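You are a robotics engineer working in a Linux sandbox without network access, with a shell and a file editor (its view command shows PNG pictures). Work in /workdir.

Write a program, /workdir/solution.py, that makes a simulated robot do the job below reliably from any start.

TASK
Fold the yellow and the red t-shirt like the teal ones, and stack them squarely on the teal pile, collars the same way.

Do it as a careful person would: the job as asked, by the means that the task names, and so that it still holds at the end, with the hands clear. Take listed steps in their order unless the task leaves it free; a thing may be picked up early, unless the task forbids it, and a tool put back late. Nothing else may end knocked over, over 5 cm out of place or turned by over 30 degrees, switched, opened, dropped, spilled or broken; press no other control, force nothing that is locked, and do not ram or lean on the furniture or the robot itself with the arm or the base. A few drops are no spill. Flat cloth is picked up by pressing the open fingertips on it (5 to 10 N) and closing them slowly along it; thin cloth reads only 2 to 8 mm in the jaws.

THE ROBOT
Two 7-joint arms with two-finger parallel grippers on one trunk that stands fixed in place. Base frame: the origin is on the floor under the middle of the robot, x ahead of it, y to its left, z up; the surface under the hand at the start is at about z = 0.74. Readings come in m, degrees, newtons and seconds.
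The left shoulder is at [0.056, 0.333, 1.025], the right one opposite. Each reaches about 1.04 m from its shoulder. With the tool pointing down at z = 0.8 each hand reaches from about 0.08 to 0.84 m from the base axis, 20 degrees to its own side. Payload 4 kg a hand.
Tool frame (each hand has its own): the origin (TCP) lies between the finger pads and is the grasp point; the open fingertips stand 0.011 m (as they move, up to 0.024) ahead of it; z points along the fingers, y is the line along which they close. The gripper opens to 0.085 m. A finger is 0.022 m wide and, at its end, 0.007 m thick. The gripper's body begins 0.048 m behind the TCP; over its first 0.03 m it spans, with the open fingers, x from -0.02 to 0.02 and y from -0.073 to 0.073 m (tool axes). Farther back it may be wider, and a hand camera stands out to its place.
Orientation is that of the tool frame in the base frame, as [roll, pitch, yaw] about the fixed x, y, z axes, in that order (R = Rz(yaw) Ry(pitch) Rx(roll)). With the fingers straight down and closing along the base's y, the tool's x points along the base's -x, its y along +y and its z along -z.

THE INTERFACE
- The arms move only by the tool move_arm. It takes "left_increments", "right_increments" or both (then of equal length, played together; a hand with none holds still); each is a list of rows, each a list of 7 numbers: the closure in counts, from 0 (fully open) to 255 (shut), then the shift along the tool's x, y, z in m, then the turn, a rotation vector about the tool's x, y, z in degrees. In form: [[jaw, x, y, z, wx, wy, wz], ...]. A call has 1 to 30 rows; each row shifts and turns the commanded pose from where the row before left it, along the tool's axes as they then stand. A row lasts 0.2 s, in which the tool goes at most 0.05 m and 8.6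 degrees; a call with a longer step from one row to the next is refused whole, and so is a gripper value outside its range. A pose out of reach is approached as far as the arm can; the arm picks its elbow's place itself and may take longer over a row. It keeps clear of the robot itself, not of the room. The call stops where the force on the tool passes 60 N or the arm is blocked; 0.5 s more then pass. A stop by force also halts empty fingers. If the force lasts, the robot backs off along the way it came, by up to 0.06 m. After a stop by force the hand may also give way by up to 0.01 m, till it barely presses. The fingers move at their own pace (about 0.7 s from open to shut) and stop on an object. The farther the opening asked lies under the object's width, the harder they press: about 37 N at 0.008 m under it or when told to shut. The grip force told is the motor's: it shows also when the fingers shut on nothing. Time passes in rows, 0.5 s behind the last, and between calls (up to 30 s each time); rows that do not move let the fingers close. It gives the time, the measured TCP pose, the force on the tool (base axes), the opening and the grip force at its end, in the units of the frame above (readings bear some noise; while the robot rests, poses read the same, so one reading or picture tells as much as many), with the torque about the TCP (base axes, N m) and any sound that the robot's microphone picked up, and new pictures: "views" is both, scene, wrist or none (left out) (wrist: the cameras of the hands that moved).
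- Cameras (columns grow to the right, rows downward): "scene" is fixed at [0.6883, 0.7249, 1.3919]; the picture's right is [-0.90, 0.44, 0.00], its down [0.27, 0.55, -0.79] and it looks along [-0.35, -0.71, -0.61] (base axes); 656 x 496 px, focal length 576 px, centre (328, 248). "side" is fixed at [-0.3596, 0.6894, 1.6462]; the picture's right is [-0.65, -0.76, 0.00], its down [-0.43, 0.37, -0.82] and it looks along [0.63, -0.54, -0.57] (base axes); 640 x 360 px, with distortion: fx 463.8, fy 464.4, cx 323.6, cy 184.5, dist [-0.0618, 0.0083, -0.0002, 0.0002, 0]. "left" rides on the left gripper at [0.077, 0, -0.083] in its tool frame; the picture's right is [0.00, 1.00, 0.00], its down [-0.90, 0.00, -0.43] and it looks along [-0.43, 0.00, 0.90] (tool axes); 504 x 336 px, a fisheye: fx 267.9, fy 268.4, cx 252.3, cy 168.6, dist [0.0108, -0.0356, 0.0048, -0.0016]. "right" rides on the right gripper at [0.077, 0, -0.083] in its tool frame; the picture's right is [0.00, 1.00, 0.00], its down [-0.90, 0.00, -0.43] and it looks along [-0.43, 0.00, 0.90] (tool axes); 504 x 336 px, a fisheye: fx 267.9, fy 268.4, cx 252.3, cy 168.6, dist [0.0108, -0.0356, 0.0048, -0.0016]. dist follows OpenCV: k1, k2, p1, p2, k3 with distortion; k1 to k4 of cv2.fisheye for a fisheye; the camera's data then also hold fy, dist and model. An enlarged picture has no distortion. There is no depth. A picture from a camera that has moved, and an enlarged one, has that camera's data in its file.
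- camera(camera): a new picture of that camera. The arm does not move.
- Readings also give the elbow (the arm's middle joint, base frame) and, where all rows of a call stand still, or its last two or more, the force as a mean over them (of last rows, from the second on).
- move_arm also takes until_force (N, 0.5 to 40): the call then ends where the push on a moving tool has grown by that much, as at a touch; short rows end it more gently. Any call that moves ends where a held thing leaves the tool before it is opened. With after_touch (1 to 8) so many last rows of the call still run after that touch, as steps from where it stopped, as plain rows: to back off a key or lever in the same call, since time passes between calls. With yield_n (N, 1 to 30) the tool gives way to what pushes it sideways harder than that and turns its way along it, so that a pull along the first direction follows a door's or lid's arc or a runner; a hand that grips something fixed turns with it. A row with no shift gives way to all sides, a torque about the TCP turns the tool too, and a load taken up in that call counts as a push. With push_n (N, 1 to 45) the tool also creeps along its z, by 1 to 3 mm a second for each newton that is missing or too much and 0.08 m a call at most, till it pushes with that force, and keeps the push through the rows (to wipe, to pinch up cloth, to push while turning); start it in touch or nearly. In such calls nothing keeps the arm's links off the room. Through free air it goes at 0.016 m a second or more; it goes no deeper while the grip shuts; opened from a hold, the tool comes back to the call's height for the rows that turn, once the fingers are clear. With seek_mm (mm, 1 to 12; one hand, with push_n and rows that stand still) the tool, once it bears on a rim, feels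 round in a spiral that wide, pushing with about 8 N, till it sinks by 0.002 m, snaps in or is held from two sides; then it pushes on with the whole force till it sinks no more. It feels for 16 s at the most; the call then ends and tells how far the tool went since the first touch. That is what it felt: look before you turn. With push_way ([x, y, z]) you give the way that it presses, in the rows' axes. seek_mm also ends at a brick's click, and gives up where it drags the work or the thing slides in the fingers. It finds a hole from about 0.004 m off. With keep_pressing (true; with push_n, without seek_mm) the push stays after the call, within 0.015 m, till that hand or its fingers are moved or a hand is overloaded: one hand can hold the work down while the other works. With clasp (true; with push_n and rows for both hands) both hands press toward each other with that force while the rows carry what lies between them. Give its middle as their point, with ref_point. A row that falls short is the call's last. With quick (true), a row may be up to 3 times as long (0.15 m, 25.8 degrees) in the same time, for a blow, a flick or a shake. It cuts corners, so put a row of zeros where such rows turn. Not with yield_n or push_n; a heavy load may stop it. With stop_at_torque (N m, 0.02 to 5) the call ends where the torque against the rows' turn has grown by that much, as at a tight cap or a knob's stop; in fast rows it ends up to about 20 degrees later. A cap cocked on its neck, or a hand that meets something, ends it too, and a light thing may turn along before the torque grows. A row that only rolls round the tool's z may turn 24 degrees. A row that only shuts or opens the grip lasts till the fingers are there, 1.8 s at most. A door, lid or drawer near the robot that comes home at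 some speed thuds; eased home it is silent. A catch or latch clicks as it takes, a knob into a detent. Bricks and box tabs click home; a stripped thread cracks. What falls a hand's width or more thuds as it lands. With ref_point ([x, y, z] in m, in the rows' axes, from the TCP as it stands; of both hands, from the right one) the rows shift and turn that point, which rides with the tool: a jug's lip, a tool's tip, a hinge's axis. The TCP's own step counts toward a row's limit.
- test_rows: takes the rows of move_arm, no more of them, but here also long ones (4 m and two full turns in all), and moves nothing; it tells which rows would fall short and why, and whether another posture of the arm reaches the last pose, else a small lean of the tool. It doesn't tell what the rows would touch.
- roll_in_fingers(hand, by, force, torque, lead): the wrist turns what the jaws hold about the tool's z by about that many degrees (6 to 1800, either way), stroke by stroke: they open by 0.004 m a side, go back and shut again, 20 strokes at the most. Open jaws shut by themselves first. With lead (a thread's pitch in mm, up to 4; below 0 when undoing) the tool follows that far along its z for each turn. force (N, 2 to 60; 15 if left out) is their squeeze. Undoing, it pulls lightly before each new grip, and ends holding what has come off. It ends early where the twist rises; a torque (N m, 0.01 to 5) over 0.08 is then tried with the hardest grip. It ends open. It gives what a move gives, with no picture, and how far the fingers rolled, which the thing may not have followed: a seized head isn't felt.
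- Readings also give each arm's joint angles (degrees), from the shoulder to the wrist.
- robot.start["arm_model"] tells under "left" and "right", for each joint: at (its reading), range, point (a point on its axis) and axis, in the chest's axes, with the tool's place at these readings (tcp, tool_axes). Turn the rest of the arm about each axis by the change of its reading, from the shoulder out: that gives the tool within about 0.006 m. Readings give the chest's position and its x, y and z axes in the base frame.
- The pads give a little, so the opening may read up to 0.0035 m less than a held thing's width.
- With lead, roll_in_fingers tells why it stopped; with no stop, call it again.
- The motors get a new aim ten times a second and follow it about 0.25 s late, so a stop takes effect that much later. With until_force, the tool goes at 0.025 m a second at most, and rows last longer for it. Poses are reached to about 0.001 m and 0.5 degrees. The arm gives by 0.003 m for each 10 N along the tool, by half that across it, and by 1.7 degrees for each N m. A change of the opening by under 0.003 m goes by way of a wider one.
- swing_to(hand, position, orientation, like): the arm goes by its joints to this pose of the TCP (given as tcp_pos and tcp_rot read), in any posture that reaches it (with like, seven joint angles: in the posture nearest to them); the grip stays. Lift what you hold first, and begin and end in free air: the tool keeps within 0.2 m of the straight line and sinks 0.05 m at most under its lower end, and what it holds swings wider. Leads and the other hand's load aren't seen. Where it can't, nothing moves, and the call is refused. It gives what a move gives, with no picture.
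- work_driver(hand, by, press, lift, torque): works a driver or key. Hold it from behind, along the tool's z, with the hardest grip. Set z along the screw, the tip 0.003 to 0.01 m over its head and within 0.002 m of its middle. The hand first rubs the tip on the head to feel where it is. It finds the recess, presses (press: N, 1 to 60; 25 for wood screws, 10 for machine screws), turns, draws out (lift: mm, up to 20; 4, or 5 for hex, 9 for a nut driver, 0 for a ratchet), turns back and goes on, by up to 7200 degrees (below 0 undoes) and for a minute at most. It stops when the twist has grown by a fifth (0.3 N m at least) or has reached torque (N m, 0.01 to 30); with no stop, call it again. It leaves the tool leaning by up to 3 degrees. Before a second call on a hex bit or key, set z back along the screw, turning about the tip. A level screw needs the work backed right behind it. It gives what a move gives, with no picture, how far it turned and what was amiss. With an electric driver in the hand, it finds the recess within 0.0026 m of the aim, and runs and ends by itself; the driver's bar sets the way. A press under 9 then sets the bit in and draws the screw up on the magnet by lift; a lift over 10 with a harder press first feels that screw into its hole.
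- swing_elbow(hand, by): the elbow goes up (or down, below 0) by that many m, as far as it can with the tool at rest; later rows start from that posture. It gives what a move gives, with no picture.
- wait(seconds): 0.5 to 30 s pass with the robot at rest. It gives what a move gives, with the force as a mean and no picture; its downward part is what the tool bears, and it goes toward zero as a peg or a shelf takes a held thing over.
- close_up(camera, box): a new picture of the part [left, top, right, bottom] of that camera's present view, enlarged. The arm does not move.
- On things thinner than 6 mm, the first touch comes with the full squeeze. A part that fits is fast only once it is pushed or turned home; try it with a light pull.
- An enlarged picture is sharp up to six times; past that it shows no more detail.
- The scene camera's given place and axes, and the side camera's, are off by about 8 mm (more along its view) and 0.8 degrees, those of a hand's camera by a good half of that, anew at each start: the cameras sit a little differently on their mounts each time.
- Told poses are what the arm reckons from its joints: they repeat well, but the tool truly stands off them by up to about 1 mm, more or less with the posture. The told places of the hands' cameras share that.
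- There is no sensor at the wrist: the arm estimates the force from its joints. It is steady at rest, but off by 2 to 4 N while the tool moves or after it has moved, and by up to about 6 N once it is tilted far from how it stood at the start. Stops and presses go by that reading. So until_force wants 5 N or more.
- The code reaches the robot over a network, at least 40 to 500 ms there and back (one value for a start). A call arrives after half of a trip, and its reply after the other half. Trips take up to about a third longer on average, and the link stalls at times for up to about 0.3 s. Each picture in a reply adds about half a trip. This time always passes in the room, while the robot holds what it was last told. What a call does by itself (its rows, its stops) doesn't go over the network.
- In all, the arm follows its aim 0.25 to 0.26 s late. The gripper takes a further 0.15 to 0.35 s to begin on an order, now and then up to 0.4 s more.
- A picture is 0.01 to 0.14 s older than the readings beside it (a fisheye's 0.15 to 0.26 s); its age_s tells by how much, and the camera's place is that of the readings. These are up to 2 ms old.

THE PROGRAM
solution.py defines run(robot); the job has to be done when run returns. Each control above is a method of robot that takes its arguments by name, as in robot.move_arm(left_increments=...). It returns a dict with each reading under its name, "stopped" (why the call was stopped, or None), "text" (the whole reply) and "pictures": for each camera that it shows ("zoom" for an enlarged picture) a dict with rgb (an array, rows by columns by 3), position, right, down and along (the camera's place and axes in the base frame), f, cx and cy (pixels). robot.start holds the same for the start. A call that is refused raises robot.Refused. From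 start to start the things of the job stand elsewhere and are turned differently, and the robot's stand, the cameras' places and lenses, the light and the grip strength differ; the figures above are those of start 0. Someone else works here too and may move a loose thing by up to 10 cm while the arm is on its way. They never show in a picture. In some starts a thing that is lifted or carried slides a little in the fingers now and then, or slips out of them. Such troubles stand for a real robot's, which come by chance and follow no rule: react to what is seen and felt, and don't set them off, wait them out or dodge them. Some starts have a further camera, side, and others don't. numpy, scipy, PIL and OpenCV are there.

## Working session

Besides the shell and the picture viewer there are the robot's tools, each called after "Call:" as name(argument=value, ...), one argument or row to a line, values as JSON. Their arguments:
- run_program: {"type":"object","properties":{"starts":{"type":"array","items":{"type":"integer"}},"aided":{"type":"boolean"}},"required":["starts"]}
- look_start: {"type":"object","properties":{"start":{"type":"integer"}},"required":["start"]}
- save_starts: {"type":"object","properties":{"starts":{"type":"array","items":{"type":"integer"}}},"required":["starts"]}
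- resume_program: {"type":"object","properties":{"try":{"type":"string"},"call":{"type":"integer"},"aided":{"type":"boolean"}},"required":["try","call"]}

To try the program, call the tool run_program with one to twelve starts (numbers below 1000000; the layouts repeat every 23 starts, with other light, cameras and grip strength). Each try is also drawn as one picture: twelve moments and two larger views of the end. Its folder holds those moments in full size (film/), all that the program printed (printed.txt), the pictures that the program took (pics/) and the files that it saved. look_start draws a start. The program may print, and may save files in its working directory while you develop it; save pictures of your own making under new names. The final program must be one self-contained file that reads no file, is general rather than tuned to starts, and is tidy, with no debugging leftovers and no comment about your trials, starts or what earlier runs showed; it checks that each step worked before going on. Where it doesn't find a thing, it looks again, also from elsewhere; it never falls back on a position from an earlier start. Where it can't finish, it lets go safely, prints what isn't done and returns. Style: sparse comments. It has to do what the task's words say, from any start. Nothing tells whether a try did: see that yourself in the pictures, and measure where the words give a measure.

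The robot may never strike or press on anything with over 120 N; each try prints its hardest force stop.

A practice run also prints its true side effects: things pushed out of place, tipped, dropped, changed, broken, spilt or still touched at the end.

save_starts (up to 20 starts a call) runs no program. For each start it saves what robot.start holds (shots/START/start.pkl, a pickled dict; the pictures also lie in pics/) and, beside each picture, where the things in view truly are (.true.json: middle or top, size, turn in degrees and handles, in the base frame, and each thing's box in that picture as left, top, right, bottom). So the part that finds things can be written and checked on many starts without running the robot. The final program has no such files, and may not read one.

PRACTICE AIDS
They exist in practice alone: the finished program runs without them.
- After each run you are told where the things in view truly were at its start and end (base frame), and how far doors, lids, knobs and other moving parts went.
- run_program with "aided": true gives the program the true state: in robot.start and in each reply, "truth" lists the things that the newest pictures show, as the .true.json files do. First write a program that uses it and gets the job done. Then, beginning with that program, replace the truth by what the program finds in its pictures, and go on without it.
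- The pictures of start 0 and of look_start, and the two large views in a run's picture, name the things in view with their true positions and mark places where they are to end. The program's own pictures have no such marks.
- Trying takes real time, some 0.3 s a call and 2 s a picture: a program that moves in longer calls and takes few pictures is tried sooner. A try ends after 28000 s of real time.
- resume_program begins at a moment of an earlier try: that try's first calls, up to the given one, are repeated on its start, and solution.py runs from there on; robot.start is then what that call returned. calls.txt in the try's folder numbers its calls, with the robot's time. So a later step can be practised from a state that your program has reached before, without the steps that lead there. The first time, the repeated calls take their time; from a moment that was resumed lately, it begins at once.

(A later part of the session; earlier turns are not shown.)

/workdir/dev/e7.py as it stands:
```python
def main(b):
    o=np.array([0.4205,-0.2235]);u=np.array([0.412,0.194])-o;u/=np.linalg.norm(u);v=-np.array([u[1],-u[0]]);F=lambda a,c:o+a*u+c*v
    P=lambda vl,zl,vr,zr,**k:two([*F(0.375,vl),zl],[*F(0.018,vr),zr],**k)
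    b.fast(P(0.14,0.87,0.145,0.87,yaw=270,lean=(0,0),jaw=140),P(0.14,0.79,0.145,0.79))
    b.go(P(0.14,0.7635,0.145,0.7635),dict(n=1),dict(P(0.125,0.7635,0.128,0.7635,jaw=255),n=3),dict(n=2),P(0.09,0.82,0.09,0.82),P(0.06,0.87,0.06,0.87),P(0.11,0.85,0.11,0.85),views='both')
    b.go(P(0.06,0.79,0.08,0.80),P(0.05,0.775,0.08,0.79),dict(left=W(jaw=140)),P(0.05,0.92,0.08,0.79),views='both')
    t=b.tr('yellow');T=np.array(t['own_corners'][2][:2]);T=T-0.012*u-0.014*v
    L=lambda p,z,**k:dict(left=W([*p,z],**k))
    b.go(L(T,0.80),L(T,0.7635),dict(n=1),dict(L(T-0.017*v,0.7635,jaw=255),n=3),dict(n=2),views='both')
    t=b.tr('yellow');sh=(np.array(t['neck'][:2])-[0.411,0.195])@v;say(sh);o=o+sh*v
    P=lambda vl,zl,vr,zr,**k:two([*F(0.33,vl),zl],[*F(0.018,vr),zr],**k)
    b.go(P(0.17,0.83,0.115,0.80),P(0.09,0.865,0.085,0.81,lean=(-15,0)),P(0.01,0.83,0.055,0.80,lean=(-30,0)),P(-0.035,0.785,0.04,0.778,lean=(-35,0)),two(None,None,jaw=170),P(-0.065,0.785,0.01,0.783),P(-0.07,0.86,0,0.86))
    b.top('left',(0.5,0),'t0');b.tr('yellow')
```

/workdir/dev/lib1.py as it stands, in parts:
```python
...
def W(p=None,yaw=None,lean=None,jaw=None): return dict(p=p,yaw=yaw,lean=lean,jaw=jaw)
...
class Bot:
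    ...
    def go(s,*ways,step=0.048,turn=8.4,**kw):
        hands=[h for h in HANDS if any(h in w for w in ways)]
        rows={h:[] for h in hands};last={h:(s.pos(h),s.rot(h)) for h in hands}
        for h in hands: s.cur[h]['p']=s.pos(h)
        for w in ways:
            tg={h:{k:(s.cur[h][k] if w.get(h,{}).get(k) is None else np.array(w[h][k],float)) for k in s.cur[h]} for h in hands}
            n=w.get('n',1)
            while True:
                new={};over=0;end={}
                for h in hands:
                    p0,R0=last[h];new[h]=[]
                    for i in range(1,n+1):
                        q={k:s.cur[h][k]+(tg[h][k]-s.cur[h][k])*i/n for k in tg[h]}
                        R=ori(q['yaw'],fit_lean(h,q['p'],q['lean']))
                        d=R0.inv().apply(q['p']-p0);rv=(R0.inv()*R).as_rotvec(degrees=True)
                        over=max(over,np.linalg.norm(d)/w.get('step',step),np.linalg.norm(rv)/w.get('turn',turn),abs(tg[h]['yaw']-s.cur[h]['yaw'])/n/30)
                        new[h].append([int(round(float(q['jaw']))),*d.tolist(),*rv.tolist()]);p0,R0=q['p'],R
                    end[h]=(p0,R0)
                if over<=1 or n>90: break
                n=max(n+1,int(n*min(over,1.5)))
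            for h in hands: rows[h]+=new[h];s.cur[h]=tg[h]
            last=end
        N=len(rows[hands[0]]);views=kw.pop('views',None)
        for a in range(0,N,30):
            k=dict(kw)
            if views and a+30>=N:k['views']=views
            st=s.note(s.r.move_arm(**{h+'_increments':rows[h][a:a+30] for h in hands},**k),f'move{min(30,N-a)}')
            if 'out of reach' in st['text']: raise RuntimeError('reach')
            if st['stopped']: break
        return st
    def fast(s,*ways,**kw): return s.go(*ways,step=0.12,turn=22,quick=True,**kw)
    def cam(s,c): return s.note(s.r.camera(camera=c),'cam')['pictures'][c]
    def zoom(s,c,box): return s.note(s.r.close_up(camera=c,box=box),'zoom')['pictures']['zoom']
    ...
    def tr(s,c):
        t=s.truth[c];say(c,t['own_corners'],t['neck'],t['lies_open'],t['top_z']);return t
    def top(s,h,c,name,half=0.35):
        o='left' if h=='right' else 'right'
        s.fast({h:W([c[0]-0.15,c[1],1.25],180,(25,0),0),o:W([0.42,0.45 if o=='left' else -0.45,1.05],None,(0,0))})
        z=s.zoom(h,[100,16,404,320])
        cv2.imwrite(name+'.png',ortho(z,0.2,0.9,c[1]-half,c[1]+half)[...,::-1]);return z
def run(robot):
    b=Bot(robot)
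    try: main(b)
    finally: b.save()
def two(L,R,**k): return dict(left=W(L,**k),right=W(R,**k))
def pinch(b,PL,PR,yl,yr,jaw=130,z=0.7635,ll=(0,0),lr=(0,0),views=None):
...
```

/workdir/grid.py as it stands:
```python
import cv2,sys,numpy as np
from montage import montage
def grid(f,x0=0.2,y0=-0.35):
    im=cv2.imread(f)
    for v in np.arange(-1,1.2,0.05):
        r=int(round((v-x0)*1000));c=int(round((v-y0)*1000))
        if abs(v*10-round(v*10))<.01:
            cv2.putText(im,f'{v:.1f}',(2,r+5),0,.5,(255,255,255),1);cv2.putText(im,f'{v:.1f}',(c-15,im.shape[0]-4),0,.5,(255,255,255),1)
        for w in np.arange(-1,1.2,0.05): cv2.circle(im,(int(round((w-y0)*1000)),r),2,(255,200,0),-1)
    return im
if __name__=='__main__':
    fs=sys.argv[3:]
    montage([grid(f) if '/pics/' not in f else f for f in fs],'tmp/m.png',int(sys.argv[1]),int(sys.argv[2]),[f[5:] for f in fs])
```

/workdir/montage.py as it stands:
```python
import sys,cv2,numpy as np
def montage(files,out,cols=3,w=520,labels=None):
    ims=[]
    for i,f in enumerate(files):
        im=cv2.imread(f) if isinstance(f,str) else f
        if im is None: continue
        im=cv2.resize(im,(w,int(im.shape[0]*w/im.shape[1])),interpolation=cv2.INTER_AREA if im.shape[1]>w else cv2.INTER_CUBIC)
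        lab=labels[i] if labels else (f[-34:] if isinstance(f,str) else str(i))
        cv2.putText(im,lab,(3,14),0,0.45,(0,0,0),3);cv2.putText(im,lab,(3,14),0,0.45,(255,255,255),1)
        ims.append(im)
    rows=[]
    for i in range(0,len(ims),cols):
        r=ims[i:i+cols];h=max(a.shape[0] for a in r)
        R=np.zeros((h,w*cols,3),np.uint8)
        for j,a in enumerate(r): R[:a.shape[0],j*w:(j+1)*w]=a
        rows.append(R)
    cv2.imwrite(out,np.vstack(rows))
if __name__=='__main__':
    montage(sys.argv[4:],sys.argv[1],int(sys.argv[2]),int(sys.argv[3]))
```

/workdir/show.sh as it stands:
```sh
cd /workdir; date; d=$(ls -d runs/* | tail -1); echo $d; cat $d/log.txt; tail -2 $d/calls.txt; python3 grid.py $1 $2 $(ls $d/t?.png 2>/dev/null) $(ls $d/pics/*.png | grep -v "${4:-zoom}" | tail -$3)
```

Call:
resume_program(
  try="010_start14",
  call=35,
  aided=true,
)

```text
start 14: the program ran to its end; ended at 126 s after 7 calls; force stops 0; side effects: none; picture: runs/011_start14/film.png
truly, at the start (base frame, m): yellow t-shirt middle [0.452, 0.307, 0.766], its own corners (two of the hem, then the upper outer ends) [[0.471, 0.307, 0.741], [0.42, 0.35, 0.741], [0.387, 0.376, 0.745], [0.539, 0.26, 0.741]], the middle of its top edge [0.413, 0.415, 0.741], 24% lying open; red t-shirt middle [0.643, -0.368, 0.766], its own corners (two of the hem, then the upper outer ends) [[0.661, -0.373, 0.741], [0.621, -0.319, 0.741], [0.595, -0.286, 0.745], [0.717, -0.434, 0.741]], the middle of its top edge [0.63, -0.254, 0.741], 24% lying open; folded teal t-shirt middle [0.335, -0.385, 0.771], turned -89.0 degrees; folded teal t-shirt middle [0.345, -0.381, 0.75], turned -91.0 degrees
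truly, at the end (base frame, m): yellow t-shirt middle [0.379, 0.027, 0.754], its own corners (two of the hem, then the upper outer ends) [[0.42, -0.167, 0.757], [0.349, -0.221, 0.762], [0.418, 0.107, 0.746], [0.349, 0.148, 0.762]], the middle of its top edge [0.398, 0.215, 0.742], 34% lying open; red t-shirt middle [0.643, -0.368, 0.766], its own corners (two of the hem, then the upper outer ends) [[0.661, -0.373, 0.741], [0.621, -0.319, 0.741], [0.595, -0.286, 0.745], [0.717, -0.434, 0.741]], the middle of its top edge [0.63, -0.254, 0.741], 24% lying open; folded teal t-shirt middle [0.335, -0.385, 0.771], turned -89.0 degrees; folded teal t-shirt middle [0.345, -0.381, 0.75], turned -91.0 degrees
```

```bash
bash /workdir/show.sh 4 480 6 'zoom\|right'
```

```text
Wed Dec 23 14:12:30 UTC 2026
runs/011_start14
[0] start t=107.8 real=0 l [ 5.180e-01 -1.000e-03  1.202e+00] w0.0851 F[0 0 0] r [ 0.42 -0.45  1.05] w0.0281 F[-1  1  2]
[1] move6 t=110.4 real=3 l [0.272 0.15  0.79 ] w0.0389 F[1 0 1] r [ 0.275 -0.209  0.791] w0.0389 F[-2  0  0]
[2] move13 t=113.0 real=18 l [0.32  0.147 0.814] w0.0000 F[2 0 2] r [ 0.327 -0.206  0.814] w0.0032 F[-1  0  2] stopped in row 11 (left hand): the held thing left the tool; the commanded pose is now the measured one
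[3] move7 t=116.4 real=35 l [0.362 0.151 0.918] w0.0389 F[ 2 -1  0] r [ 0.339 -0.207  0.79 ] w0.0032 F[-2  0  1]
yellow [[0.459, -0.228, 0.757], [0.337, -0.225, 0.782], [0.317, 0.097, 0.741], [0.388, 0.102, 0.759]] [0.41, 0.195, 0.742] 0.62 0.782
[4] move10 t=119.9 real=56 l [0.348 0.084 0.768] w0.0043 F[ 0  1 10] r [ 0.338 -0.207  0.79 ] w0.0032 F[-2  1  0]
yellow [[0.459, -0.228, 0.757], [0.337, -0.225, 0.782], [0.344, 0.097, 0.74], [0.389, 0.103, 0.759]] [0.409, 0.194, 0.742] 0.58 0.782
0.002019940691756626
[5] move13 t=123.8 real=83 l [0.482 0.11  0.857] w0.0281 F[ 2  0 -2] r [ 0.418 -0.205  0.86 ] w0.0284 F[-1  1  1]
[6] move5 t=126.4 real=86 l [ 0.35 -0.    1.25] w0.0851 F[2 1 1] r [ 0.422 -0.449  1.049] w0.0284 F[0 0 1]
yellow [[0.42, -0.167, 0.757], [0.349, -0.221, 0.762], [0.418, 0.107, 0.746], [0.349, 0.148, 0.762]] [0.398, 0.215, 0.742] 0.34 0.785
41 126.4 s move_arm
42 126.4 s close_up
```

View /workdir/tmp/m.png

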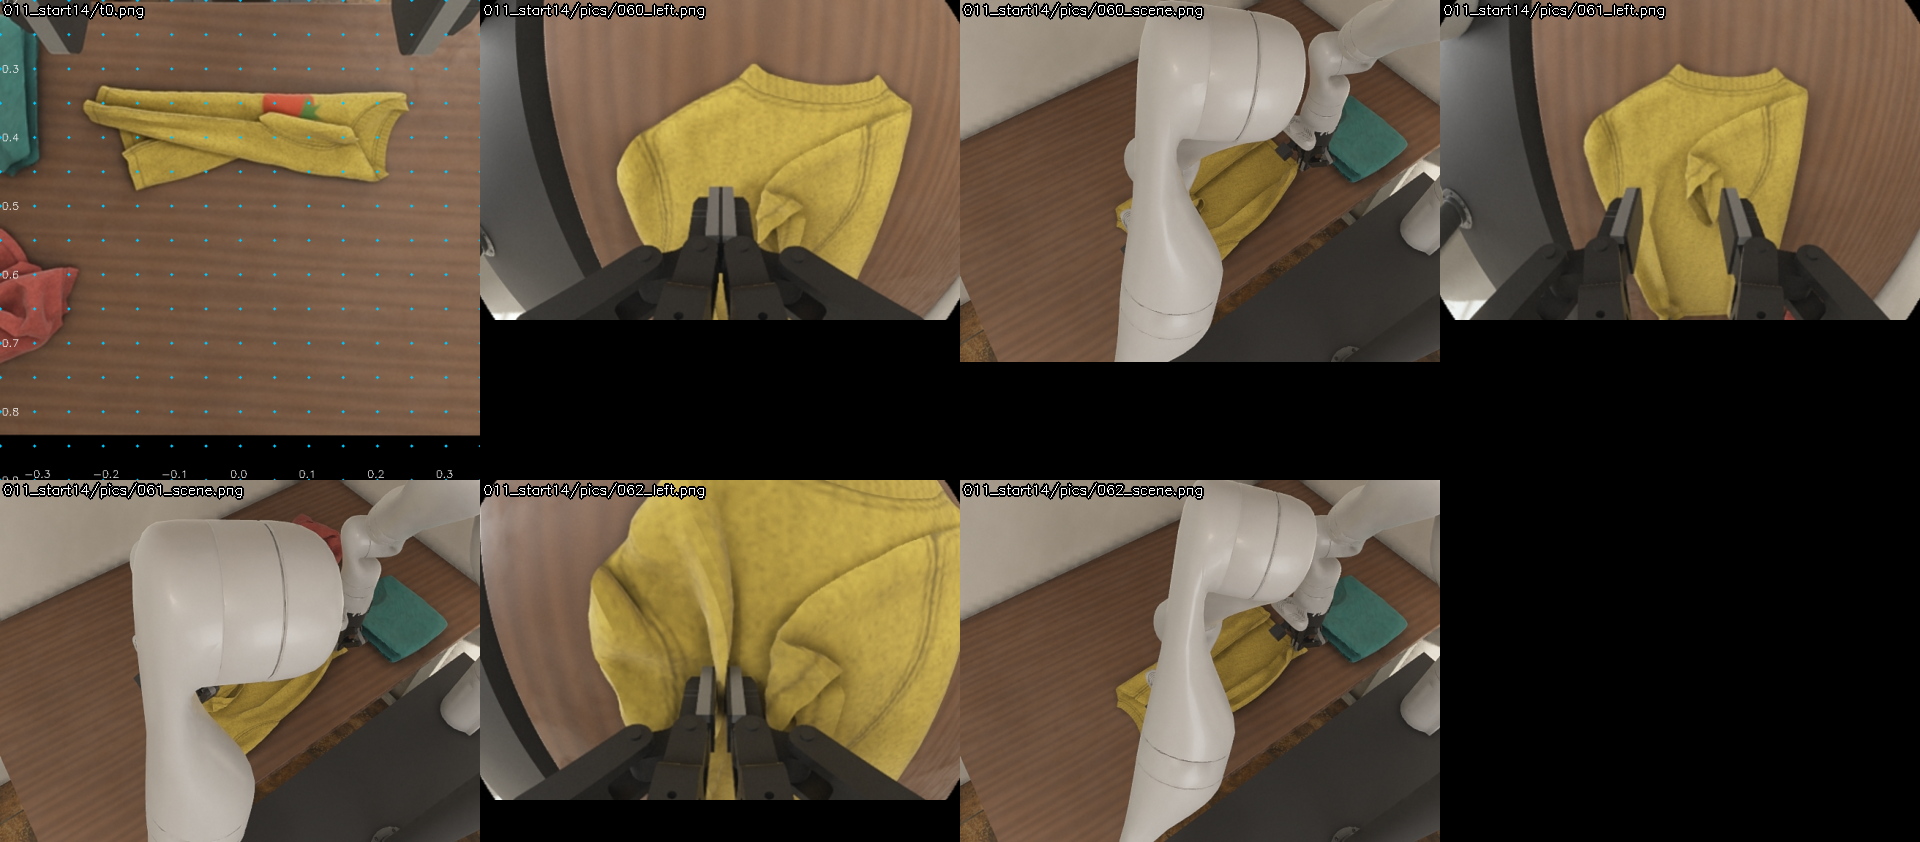

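```bash
cd /workdir; python3 - <<'E'
s=open('dev/lib1.py').read()
s=s.replace("if 'out of reach' in st['text']: raise","if 'out of reach' in st['text'] or 'left the tool' in st['text']: raise")
s=s.replace("    try: main(b)\n","    try: main(b)\n    except RuntimeError as e: print(e)\n")
s=s.replace("W([c[0]-0.15,c[1],1.25]","W([c[0]-0.11,c[1],1.25]")
open('dev/lib1.py','w').write(s)
s=open('dev/e7.py').read()
s=s.replace("b.fast(P(0.14,0.87,0.145,0.87,yaw=270,lean=(0,0),jaw=140),P(0.14,0.79,0.145,0.79))","b.fast(P(0.145,0.87,0.15,0.87,yaw=270,lean=(0,0),jaw=110),P(0.145,0.79,0.15,0.79))")
s=s.replace("b.go(P(0.14,0.7635,0.145,0.7635),dict(n=1),dict(P(0.125,0.7635,0.128,0.7635,jaw=255),n=3)","b.go(P(0.145,0.762,0.15,0.762),dict(n=1),dict(P(0.123,0.7635,0.128,0.7635,jaw=255),n=6)")
open('dev/e7.py','w').write(s)
E
cat dev/lib1.py dev/e7.py > solution.py
```

```text
(no output)
```

Call:
resume_program(
  try="010_start14",
  call=35,
  aided=true,
)

```text
start 14: the program ran to its end; ended at 127 s after 7 calls; force stops 0; side effects: none; picture: runs/012_start14/film.png
truly, at the start (base frame, m): yellow t-shirt middle [0.452, 0.307, 0.766], its own corners (two of the hem, then the upper outer ends) [[0.471, 0.307, 0.741], [0.42, 0.35, 0.741], [0.387, 0.376, 0.745], [0.539, 0.26, 0.741]], the middle of its top edge [0.413, 0.415, 0.741], 24% lying open; red t-shirt middle [0.643, -0.368, 0.766], its own corners (two of the hem, then the upper outer ends) [[0.661, -0.373, 0.741], [0.621, -0.319, 0.741], [0.595, -0.286, 0.745], [0.717, -0.434, 0.741]], the middle of its top edge [0.63, -0.254, 0.741], 24% lying open; folded teal t-shirt middle [0.335, -0.385, 0.771], turned -89.0 degrees; folded teal t-shirt middle [0.345, -0.381, 0.75],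 turned -91.0 degrees
truly, at the end (base frame, m): yellow t-shirt middle [0.408, -0.002, 0.748], its own corners (two of the hem, then the upper outer ends) [[0.448, -0.226, 0.757], [0.384, -0.227, 0.756], [0.449, 0.107, 0.762], [0.389, 0.1, 0.757]], the middle of its top edge [0.401, 0.195, 0.742], 50% lying open; red t-shirt middle [0.643, -0.368, 0.766], its own corners (two of the hem, then the upper outer ends) [[0.661, -0.373, 0.741], [0.621, -0.319, 0.741], [0.595, -0.286, 0.745], [0.717, -0.434, 0.741]], the middle of its top edge [0.63, -0.254, 0.741], 24% lying open; folded teal t-shirt middle [0.335, -0.385, 0.771], turned -89.0 degrees; folded teal t-shirt middle [0.345, -0.381, 0.75], turned -91.0 degrees
```

```bash
bash /workdir/show.sh 4 480 3 'zoom\|right\|scene'
```

```text
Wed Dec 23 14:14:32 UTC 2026
runs/012_start14
[0] start t=107.8 real=0 l [ 5.180e-01 -1.000e-03  1.202e+00] w0.0851 F[0 0 0] r [ 0.42 -0.45  1.05] w0.0281 F[-1  1  2]
[1] move6 t=110.5 real=2 l [0.268 0.15  0.791] w0.0484 F[1 0 0] r [ 0.27  -0.208  0.79 ] w0.0488 F[-2 -1  1]
[2] move16 t=114.3 real=22 l [0.303 0.148 0.849] w0.0023 F[3 0 0] r [ 0.31  -0.208  0.85 ] w0.0036 F[-1  0  1]
[3] move8 t=117.0 real=35 l [0.364 0.151 0.92 ] w0.0383 F[1 1 0] r [ 0.34  -0.208  0.79 ] w0.0036 F[-1  0  0]
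yellow [[0.452, -0.228, 0.757], [0.336, -0.227, 0.781], [0.285, 0.107, 0.741], [0.378, 0.101, 0.759]] [0.401, 0.195, 0.742] 0.54 0.781
[4] move11 t=119.9 real=50 l [0.315 0.095 0.768] w0.0043 F[ 0  1 11] r [ 0.34  -0.208  0.79 ] w0.0036 F[-1  1  0]
yellow [[0.452, -0.228, 0.757], [0.336, -0.227, 0.781], [0.314, 0.107, 0.746], [0.378, 0.101, 0.759]] [0.4, 0.195, 0.742] 0.53 0.781
0.010997720956600189
[5] move13 t=124.6 real=72 l [0.474 0.108 0.854] w0.0284 F[3 0 0] r [ 0.41  -0.205  0.86 ] w0.0284 F[-1  1  0]
[6] move5 t=126.5 real=73 l [0.389 0.002 1.251] w0.0851 F[1 2 1] r [ 0.42  -0.451  1.05 ] w0.0284 F[-1  0  0]
yellow [[0.448, -0.226, 0.757], [0.384, -0.227, 0.756], [0.449, 0.107, 0.762], [0.389, 0.1, 0.757]] [0.401, 0.195, 0.742] 0.5 0.769
41 126.5 s move_arm
42 126.6 s close_up
```

View /workdir/tmp/m.png

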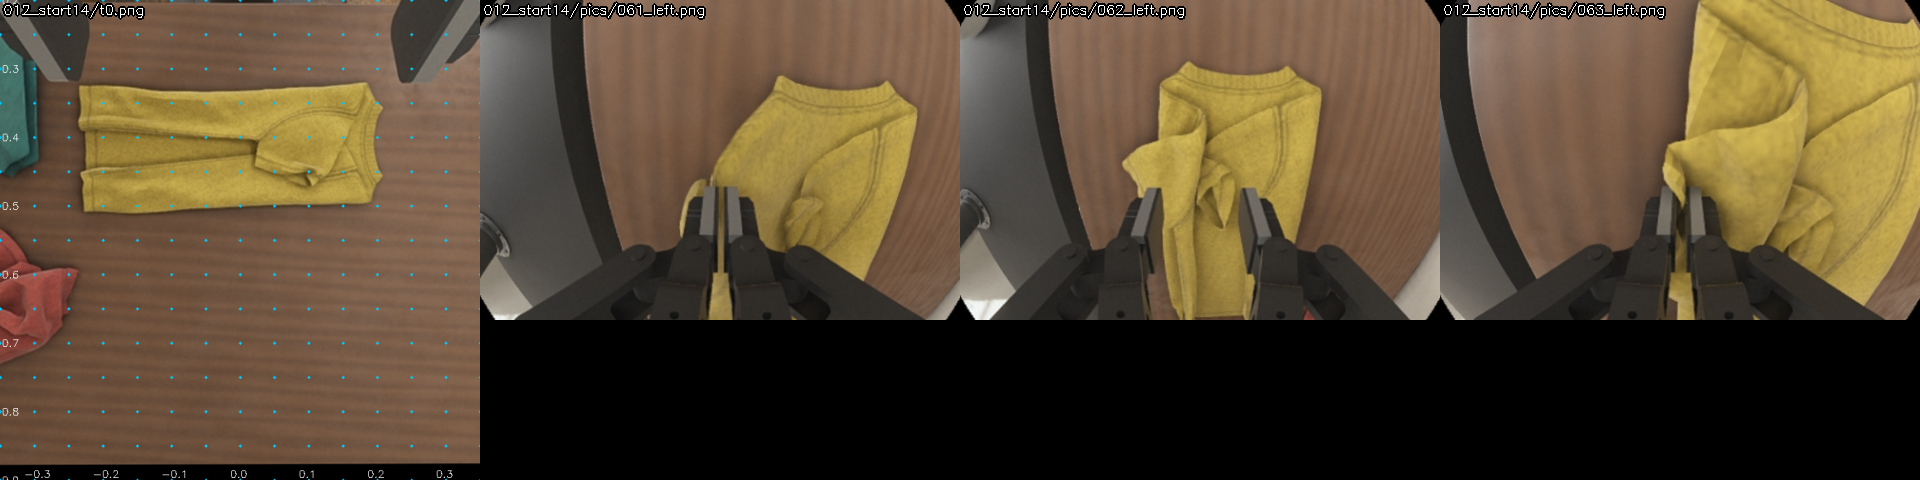

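```bash
cd /workdir
cat > dev/e8.py <<'E'
def main(b):
    o=np.array([0.416,-0.228]);u=np.array([-0.015,1]);v=np.array([1,0.015]);F=lambda a,c:o+a*u+c*v
    R=lambda a,z,c=0,**k:dict(right=W([*F(a,c),z],**k))
    b.fast(dict(R(0.008,0.87,yaw=180,lean=(0,0),jaw=110),left=W([0.4,0.5,1.1],180,(0,0))),R(0.008,0.79))
    b.go(R(0.008,0.762),dict(n=1),dict(R(0.03,0.7635,jaw=255),n=6),dict(n=2),R(0.08,0.85),R(0.2,0.92,lean=(0,-15)),views='both')
    b.go(R(0.33,0.86,lean=(0,-30)),R(0.385,0.79,lean=(0,-35)),views='both')
    b.go(R(0.385,0.79,jaw=170),R(0.415,0.795),R(0.42,0.87))
    b.top('right',(0.5,0),'t0');b.tr('yellow')
    b.fast(R(0.215,0.87,yaw=180,lean=(0,0),jaw=60),R(0.215,0.8))
    b.go(R(0.215,0.762),dict(n=1),dict(R(0.24,0.7635,jaw=255),n=6),dict(n=2),views='both')
    b.go(R(0.3,0.9),R(0.38,1.07),views='both');b.cam('side')
    G=lambda x,z,**k:dict(right=W([x,-0.383,z],**k))
    b.go(G(0.46,1.06,yaw=270),views='both');b.cam('side')
    b.go(G(0.45,1.02),G(0.26,0.83),G(0.24,0.815),G(0.24,0.815,jaw=150),G(0.22,0.82),G(0.22,0.9))
    b.top('right',(0.42,-0.38),'t1');b.tr('yellow')
E
cat dev/lib1.py dev/e8.py > solution.py
```

```text
(no output)
```

Call:
resume_program(
  try="012_start14",
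  call=41,
  aided=true,
)

```text
start 14: the program ran to its end; ended at 157 s after 15 calls; force stops 0; side effects: none; picture: runs/013_start14/film.png
truly, at the start (base frame, m): yellow t-shirt middle [0.452, 0.307, 0.766], its own corners (two of the hem, then the upper outer ends) [[0.471, 0.307, 0.741], [0.42, 0.35, 0.741], [0.387, 0.376, 0.745], [0.539, 0.26, 0.741]], the middle of its top edge [0.413, 0.415, 0.741], 24% lying open; red t-shirt middle [0.643, -0.368, 0.766], its own corners (two of the hem, then the upper outer ends) [[0.661, -0.373, 0.741], [0.621, -0.319, 0.741], [0.595, -0.286, 0.745], [0.717, -0.434, 0.741]], the middle of its top edge [0.63, -0.254, 0.741], 24% lying open; folded teal t-shirt middle [0.335, -0.385, 0.771], turned -89.0 degrees; folded teal t-shirt middle [0.345, -0.381, 0.75], turned -91.0 degrees
truly, at the end (base frame, m): yellow t-shirt middle [0.299, -0.383, 0.798], its own corners (two of the hem, then the upper outer ends) [[0.343, -0.333, 0.788], [0.367, -0.433, 0.791], [0.349, -0.333, 0.793], [0.346, -0.403, 0.797]], the middle of its top edge [0.432, -0.382, 0.783], 26% lying open; red t-shirt middle [0.643, -0.368, 0.766], its own corners (two of the hem, then the upper outer ends) [[0.661, -0.373, 0.741], [0.621, -0.319, 0.741], [0.595, -0.286, 0.745], [0.717, -0.434, 0.741]], the middle of its top edge [0.63, -0.254, 0.741], 24% lying open
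```

```bash
bash /workdir/show.sh 5 390 12 'zoom'
```

```text
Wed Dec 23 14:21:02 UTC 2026
runs/013_start14
[0] start t=126.5 real=0 l [0.389 0.002 1.251] w0.0851 F[1 2 1] r [ 0.42  -0.451  1.05 ] w0.0284 F[-1  0  0]
[1] move6 t=129.3 real=2 l [0.4 0.5 1.1] w0.0851 F[0 0 0] r [ 0.415 -0.22   0.79 ] w0.0488 F[-2  1  0]
[2] move16 t=133.8 real=25 l [0.4 0.5 1.1] w0.0851 F[2 0 1] r [ 0.413 -0.027  0.919] w0.0036 F[-1  0  1]
[3] move5 t=135.8 real=37 l [0.4 0.5 1.1] w0.0851 F[1 0 0] r [0.41  0.157 0.79 ] w0.0036 F[ 0 -1  2]
[4] move4 t=137.6 real=45 l [0.4 0.5 1.1] w0.0851 F[ 1  1 -1] r [0.41  0.191 0.87 ] w0.0284 F[0 0 1]
[5] move4 t=139.9 real=47 l [0.42  0.45  1.049] w0.0851 F[3 0 0] r [0.39  0.004 1.25 ] w0.0851 F[0 0 2]
yellow [[0.435, 0.134, 0.753], [0.378, 0.159, 0.748], [0.456, 0.114, 0.756], [0.388, 0.102, 0.756]] [0.4, 0.196, 0.742] 0.27 0.803
[7] move5 t=142.6 real=54 l [0.42  0.45  1.049] w0.0851 F[1 2 0] r [ 0.413 -0.013  0.8  ] w0.0652 F[-1  1  1]
[8] move10 t=145.1 real=77 l [0.42  0.45  1.049] w0.0851 F[ 2 -1  1] r [0.414 0.012 0.768] w0.0076 F[-1 -3 11]
[9] move8 t=147.5 real=96 l [0.42  0.45  1.049] w0.0851 F[1 0 1] r [0.41  0.154 1.064] w0.0072 F[0 0 0]
[11] move12 t=150.8 real=119 l [0.42  0.45  1.049] w0.0851 F[0 0 2] r [ 0.462 -0.382  1.061] w0.0059 F[-1  1  0]
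[13] move13 t=154.4 real=143 l [0.42  0.45  1.049] w0.0851 F[ 2  0 -1] r [ 0.22  -0.384  0.899] w0.0353 F[-1  0  0]
[14] move5 t=157.2 real=146 l [0.42  0.45  1.049] w0.0851 F[2 1 1] r [ 0.312 -0.38   1.25 ] w0.0851 F[0 1 1]
yellow [[0.343, -0.333, 0.788], [0.367, -0.433, 0.791], [0.349, -0.333, 0.793], [0.346, -0.403, 0.797]] [0.432, -0.382, 0.783] 0.26 0.835
55 157.2 s move_arm
56 157.3 s close_up
```

View /workdir/tmp/m.png

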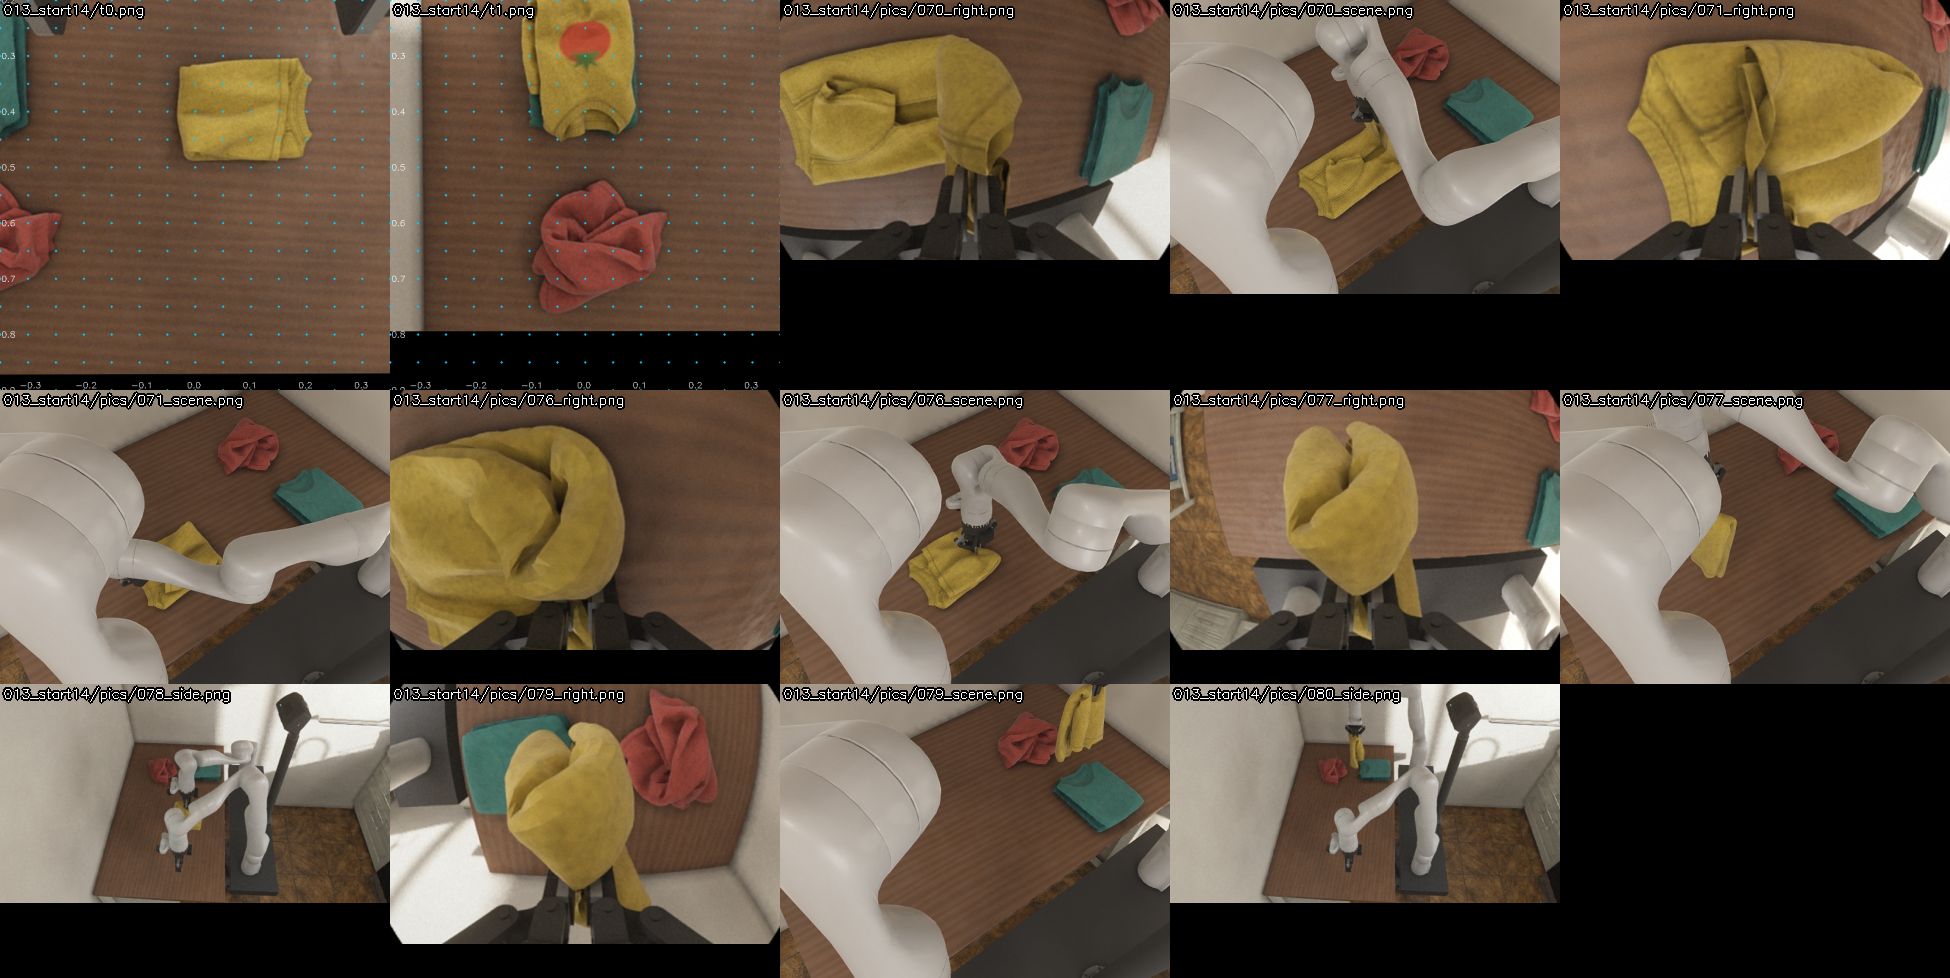

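```bash
cd /workdir; d=runs/013_start14; python3 - <<'E'
import cv2,glob
from montage import montage
d='runs/013_start14'
z=sorted(glob.glob(d+'/pics/*zoom.png'))
f=sorted(glob.glob(d+'/film/*.png'));print(f)
a=cv2.imread(f[-1]);print(a.shape)
montage([cv2.imread(z[0])[200:450,60:330],z[1],a[40:240,300:540]]+f[4:7],'tmp/m.png',3,600)
E
sed -n 42,56p $d/calls.txt | tr '\n' ';'
```

```text
['runs/013_start14/film/00_104s.png', 'runs/013_start14/film/01_111s.png', 'runs/013_start14/film/02_117s.png', 'runs/013_start14/film/03_117s.png', 'runs/013_start14/film/04_125s.png', 'runs/013_start14/film/05_134s.png', 'runs/013_start14/film/06_136s.png', 'runs/013_start14/film/07_145s.png', 'runs/013_start14/film/08_148s.png', 'runs/013_start14/film/09_148s.png', 'runs/013_start14/film/10_151s.png', 'runs/013_start14/film/11_157s.png']
(400, 640, 3)
42 129.3 s move_arm;43 133.8 s move_arm;44 135.8 s move_arm;45 137.6 s move_arm;46 139.9 s move_arm;47 140.0 s close_up;48 142.6 s move_arm;49 145.1 s move_arm;50 147.5 s move_arm;51 147.6 s camera;52 150.8 s move_arm;53 150.9 s camera;54 154.4 s move_arm;55 157.2 s move_arm;56 157.3 s close_up;
```

View /workdir/tmp/m.png

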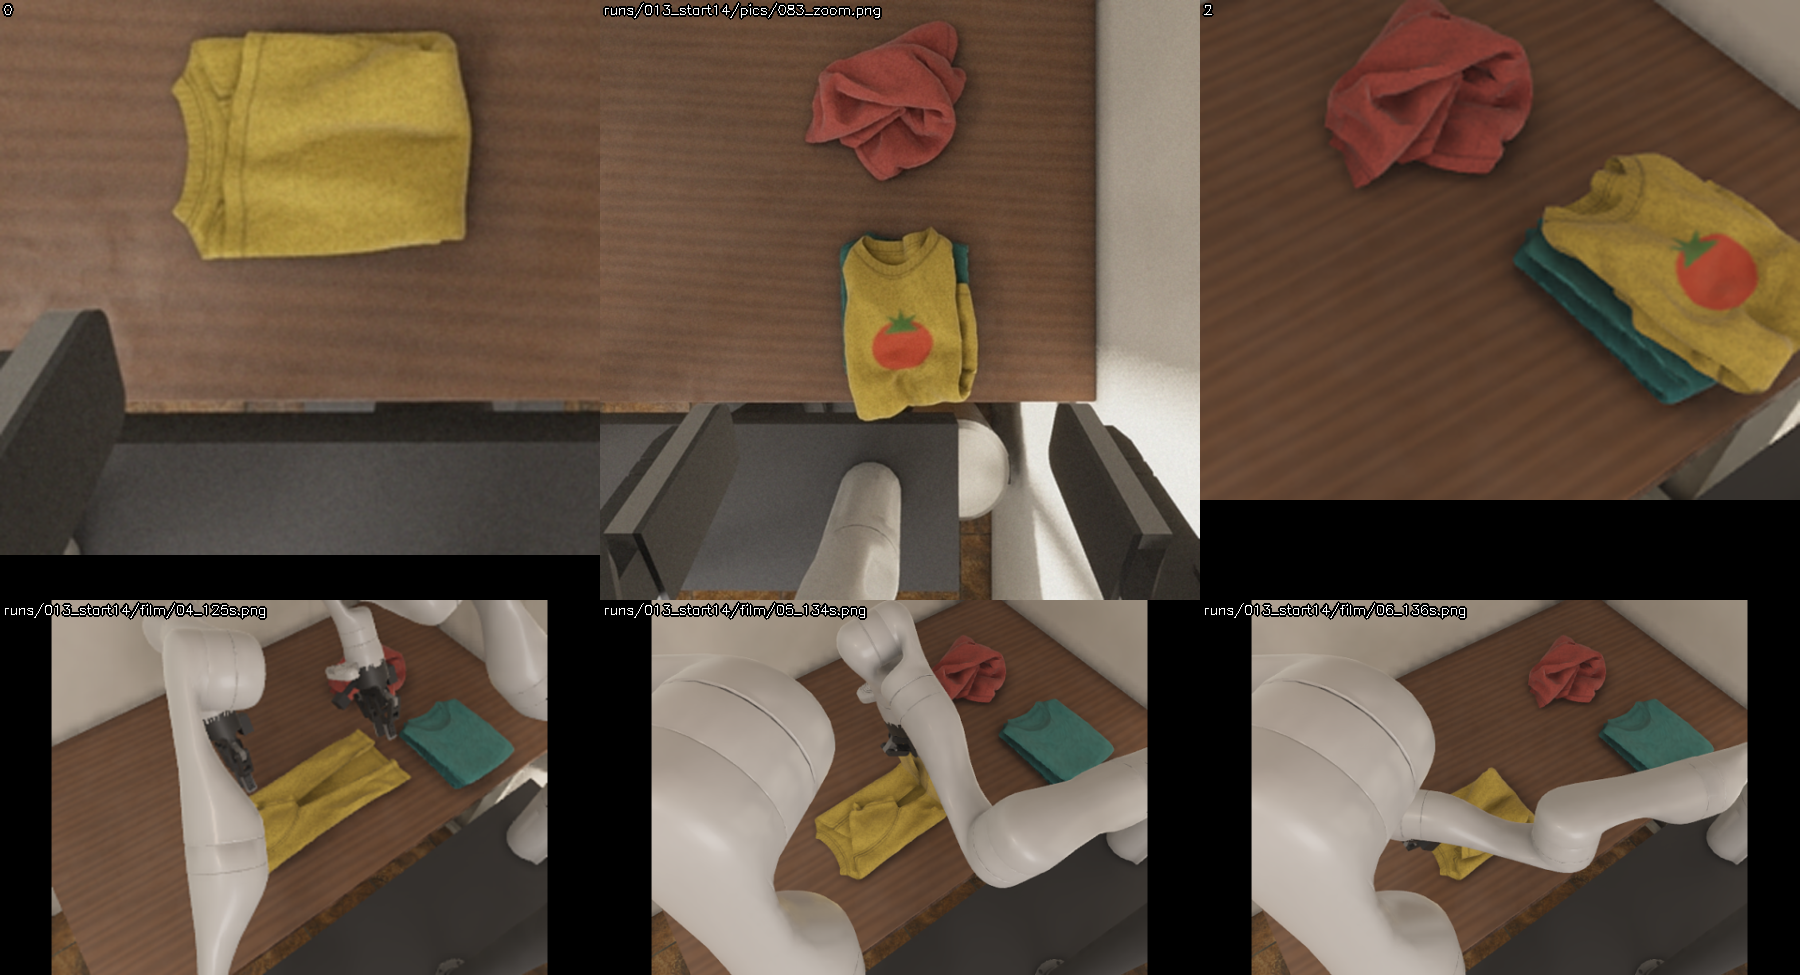

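```bash
cd /workdir
cat > dev/e9.py <<'E'
def main(b):
    o=np.array([0.397,-0.022]);u=np.array([-0.015,1]);v=np.array([1,0.015]);F=lambda a,c:o+a*u+c*v
    R=lambda a,z,c=0,**k:dict(right=W([*F(a,c),z],**k))
    b.fast(R(0.012,0.85,0.03,yaw=270,lean=(0,0),jaw=0))
    b.go(R(0.012,0.80,0.03),R(0.012,0.755,0.03),dict(n=2),views='wrist');b.tr('yellow')
    b.go(R(0.012,0.82,0.03),R(0.012,0.82,-0.03),R(0.012,0.755,-0.03),dict(n=2),R(0.012,0.85,-0.03),views='wrist');b.tr('yellow')
    b.top('right',(0.5,0),'t0');b.tr('yellow')
    a=np.radians(40);lean=(0,40)
    def tip(s,z,w): return R(s-0.022*np.sin(a)+(w/2+0.007)*np.cos(a),z+0.022*np.cos(a)+(w/2+0.007)*np.sin(a),yaw=180,lean=lean,jaw=255*(1-w/0.085))
    b.fast(tip(-0.03,0.82,0.05));b.go(tip(-0.02,0.74,0.05),tip(0.012,0.74,0.05),views='wrist')
    b.go(dict(tip(0.025,0.741,0),n=5),dict(n=2),views='wrist')
    b.go(R(0.07,0.9,lean=(0,20)),R(0.16,1.04,lean=(0,0)),views='wrist')
    G=lambda x,z,**k:dict(right=W([x,-0.383,z],**k))
    b.go(G(0.47,1.05,yaw=270),views='both');b.tr('yellow')
    b.go(G(0.44,1.01),G(0.28,0.85),G(0.25,0.825),views='both');b.go(G(0.25,0.825,jaw=150),G(0.235,0.83),G(0.235,0.9))
    b.top('right',(0.42,-0.38),'t1');b.tr('yellow');b.zoom('scene',[420,130,620,280])
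E
cat dev/lib1.py dev/e9.py > solution.py
```

```text
(no output)
```

Call:
resume_program(
  try="013_start14",
  call=46,
  aided=true,
)

```text
start 14: the program ran to its end; ended at 169 s after 15 calls; force stops 0; side effects: none; picture: runs/014_start14/film.png
truly, at the start (base frame, m): yellow t-shirt middle [0.452, 0.307, 0.766], its own corners (two of the hem, then the upper outer ends) [[0.471, 0.307, 0.741], [0.42, 0.35, 0.741], [0.387, 0.376, 0.745], [0.539, 0.26, 0.741]], the middle of its top edge [0.413, 0.415, 0.741], 24% lying open; red t-shirt middle [0.643, -0.368, 0.766], its own corners (two of the hem, then the upper outer ends) [[0.661, -0.373, 0.741], [0.621, -0.319, 0.741], [0.595, -0.286, 0.745], [0.717, -0.434, 0.741]], the middle of its top edge [0.63, -0.254, 0.741], 24% lying open; folded teal t-shirt middle [0.335, -0.385, 0.771], turned -89.0 degrees; folded teal t-shirt middle [0.345, -0.381, 0.75], turned -91.0 degrees
truly, at the end (base frame, m): yellow t-shirt middle [0.285, -0.376, 0.795], its own corners (two of the hem, then the upper outer ends) [[0.373, -0.313, 0.794], [0.328, -0.43, 0.787], [0.339, -0.346, 0.798], [0.322, -0.406, 0.793]], the middle of its top edge [0.407, -0.401, 0.797], 27% lying open; red t-shirt middle [0.643, -0.368, 0.766], its own corners (two of the hem, then the upper outer ends) [[0.661, -0.373, 0.741], [0.621, -0.319, 0.741], [0.595, -0.286, 0.745], [0.717, -0.434, 0.741]], the middle of its top edge [0.63, -0.254, 0.741], 24% lying open
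```

```bash
cd /workdir; rm $(ls -d runs/* | tail -1)/t1.png; bash /workdir/show.sh 5 390 12 'xx' | cut -c1-40,85-
```

```text
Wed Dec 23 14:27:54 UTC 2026
runs/014_start14
[0] start t=139.9 real=0 l [0.42  0.45  ] w0.0851 F[0 0 2]
[1] move5 t=143.1 real=3 l [0.42  0.45  851] w0.0851 F[0 1 1]
[2] move5 t=144.6 real=12 l [0.42  0.45   0.759] w0.0860 F[-2 -1  8]
yellow [[0.434, 0.133, 0.753], [0.378, 0 0.102, 0.756]] [0.4, 0.196, 0.742] 0.27 0.779
[3] move10 t=147.2 real=27 l [0.42  0.450.847] w0.0851 F[0 0 0]
yellow [[0.434, 0.133, 0.753], [0.377, 0 0.102, 0.756]] [0.4, 0.196, 0.742] 0.27 0.782
[4] move5 t=149.8 real=30 l [0.419 0.45  ] w0.0851 F[0 0 1]
yellow [[0.434, 0.133, 0.753], [0.377, 0 0.102, 0.756]] [0.4, 0.196, 0.742] 0.27 0.782
[6] move4 t=152.9 real=35 l [0.419 0.45 .858] w0.0500 F[-1  2  0]
[7] move3 t=154.1 real=41 l [0.419 0.45 .777] w0.0500 F[0 1 1]
[8] move7 t=156.1 real=60 l [0.419 0.45 .767] w0.0112 F[-1  2 10]
[9] move7 t=159.2 real=91 l [0.419 0.45 3] w0.0101 F[0 1 1]
[10] move12 t=162.3 real=115 l [0.42 0.4.052] w0.0092 F[-1  2  0]
yellow [[0.46, -0.343, 0.871], [0.445, -6, -0.407, 0.935]] [0.462, -0.402, 0.834] 0.09 1.062
[11] move9 t=164.7 real=134 l [0.42 0.45827] w0.0092 F[1 1 5]
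[12] move4 t=166.4 real=147 l [0.42 0.45898] w0.0353 F[-1  0 -1]
[13] move5 t=168.4 real=152 l [0.42  0.4.25] w0.0851 F[-1  0  1]
yellow [[0.373, -0.313, 0.794], [0.328, 2, -0.406, 0.793]] [0.407, -0.401, 0.797] 0.27 0.822
60 168.4 s close_up
61 168.6 s close_up
```

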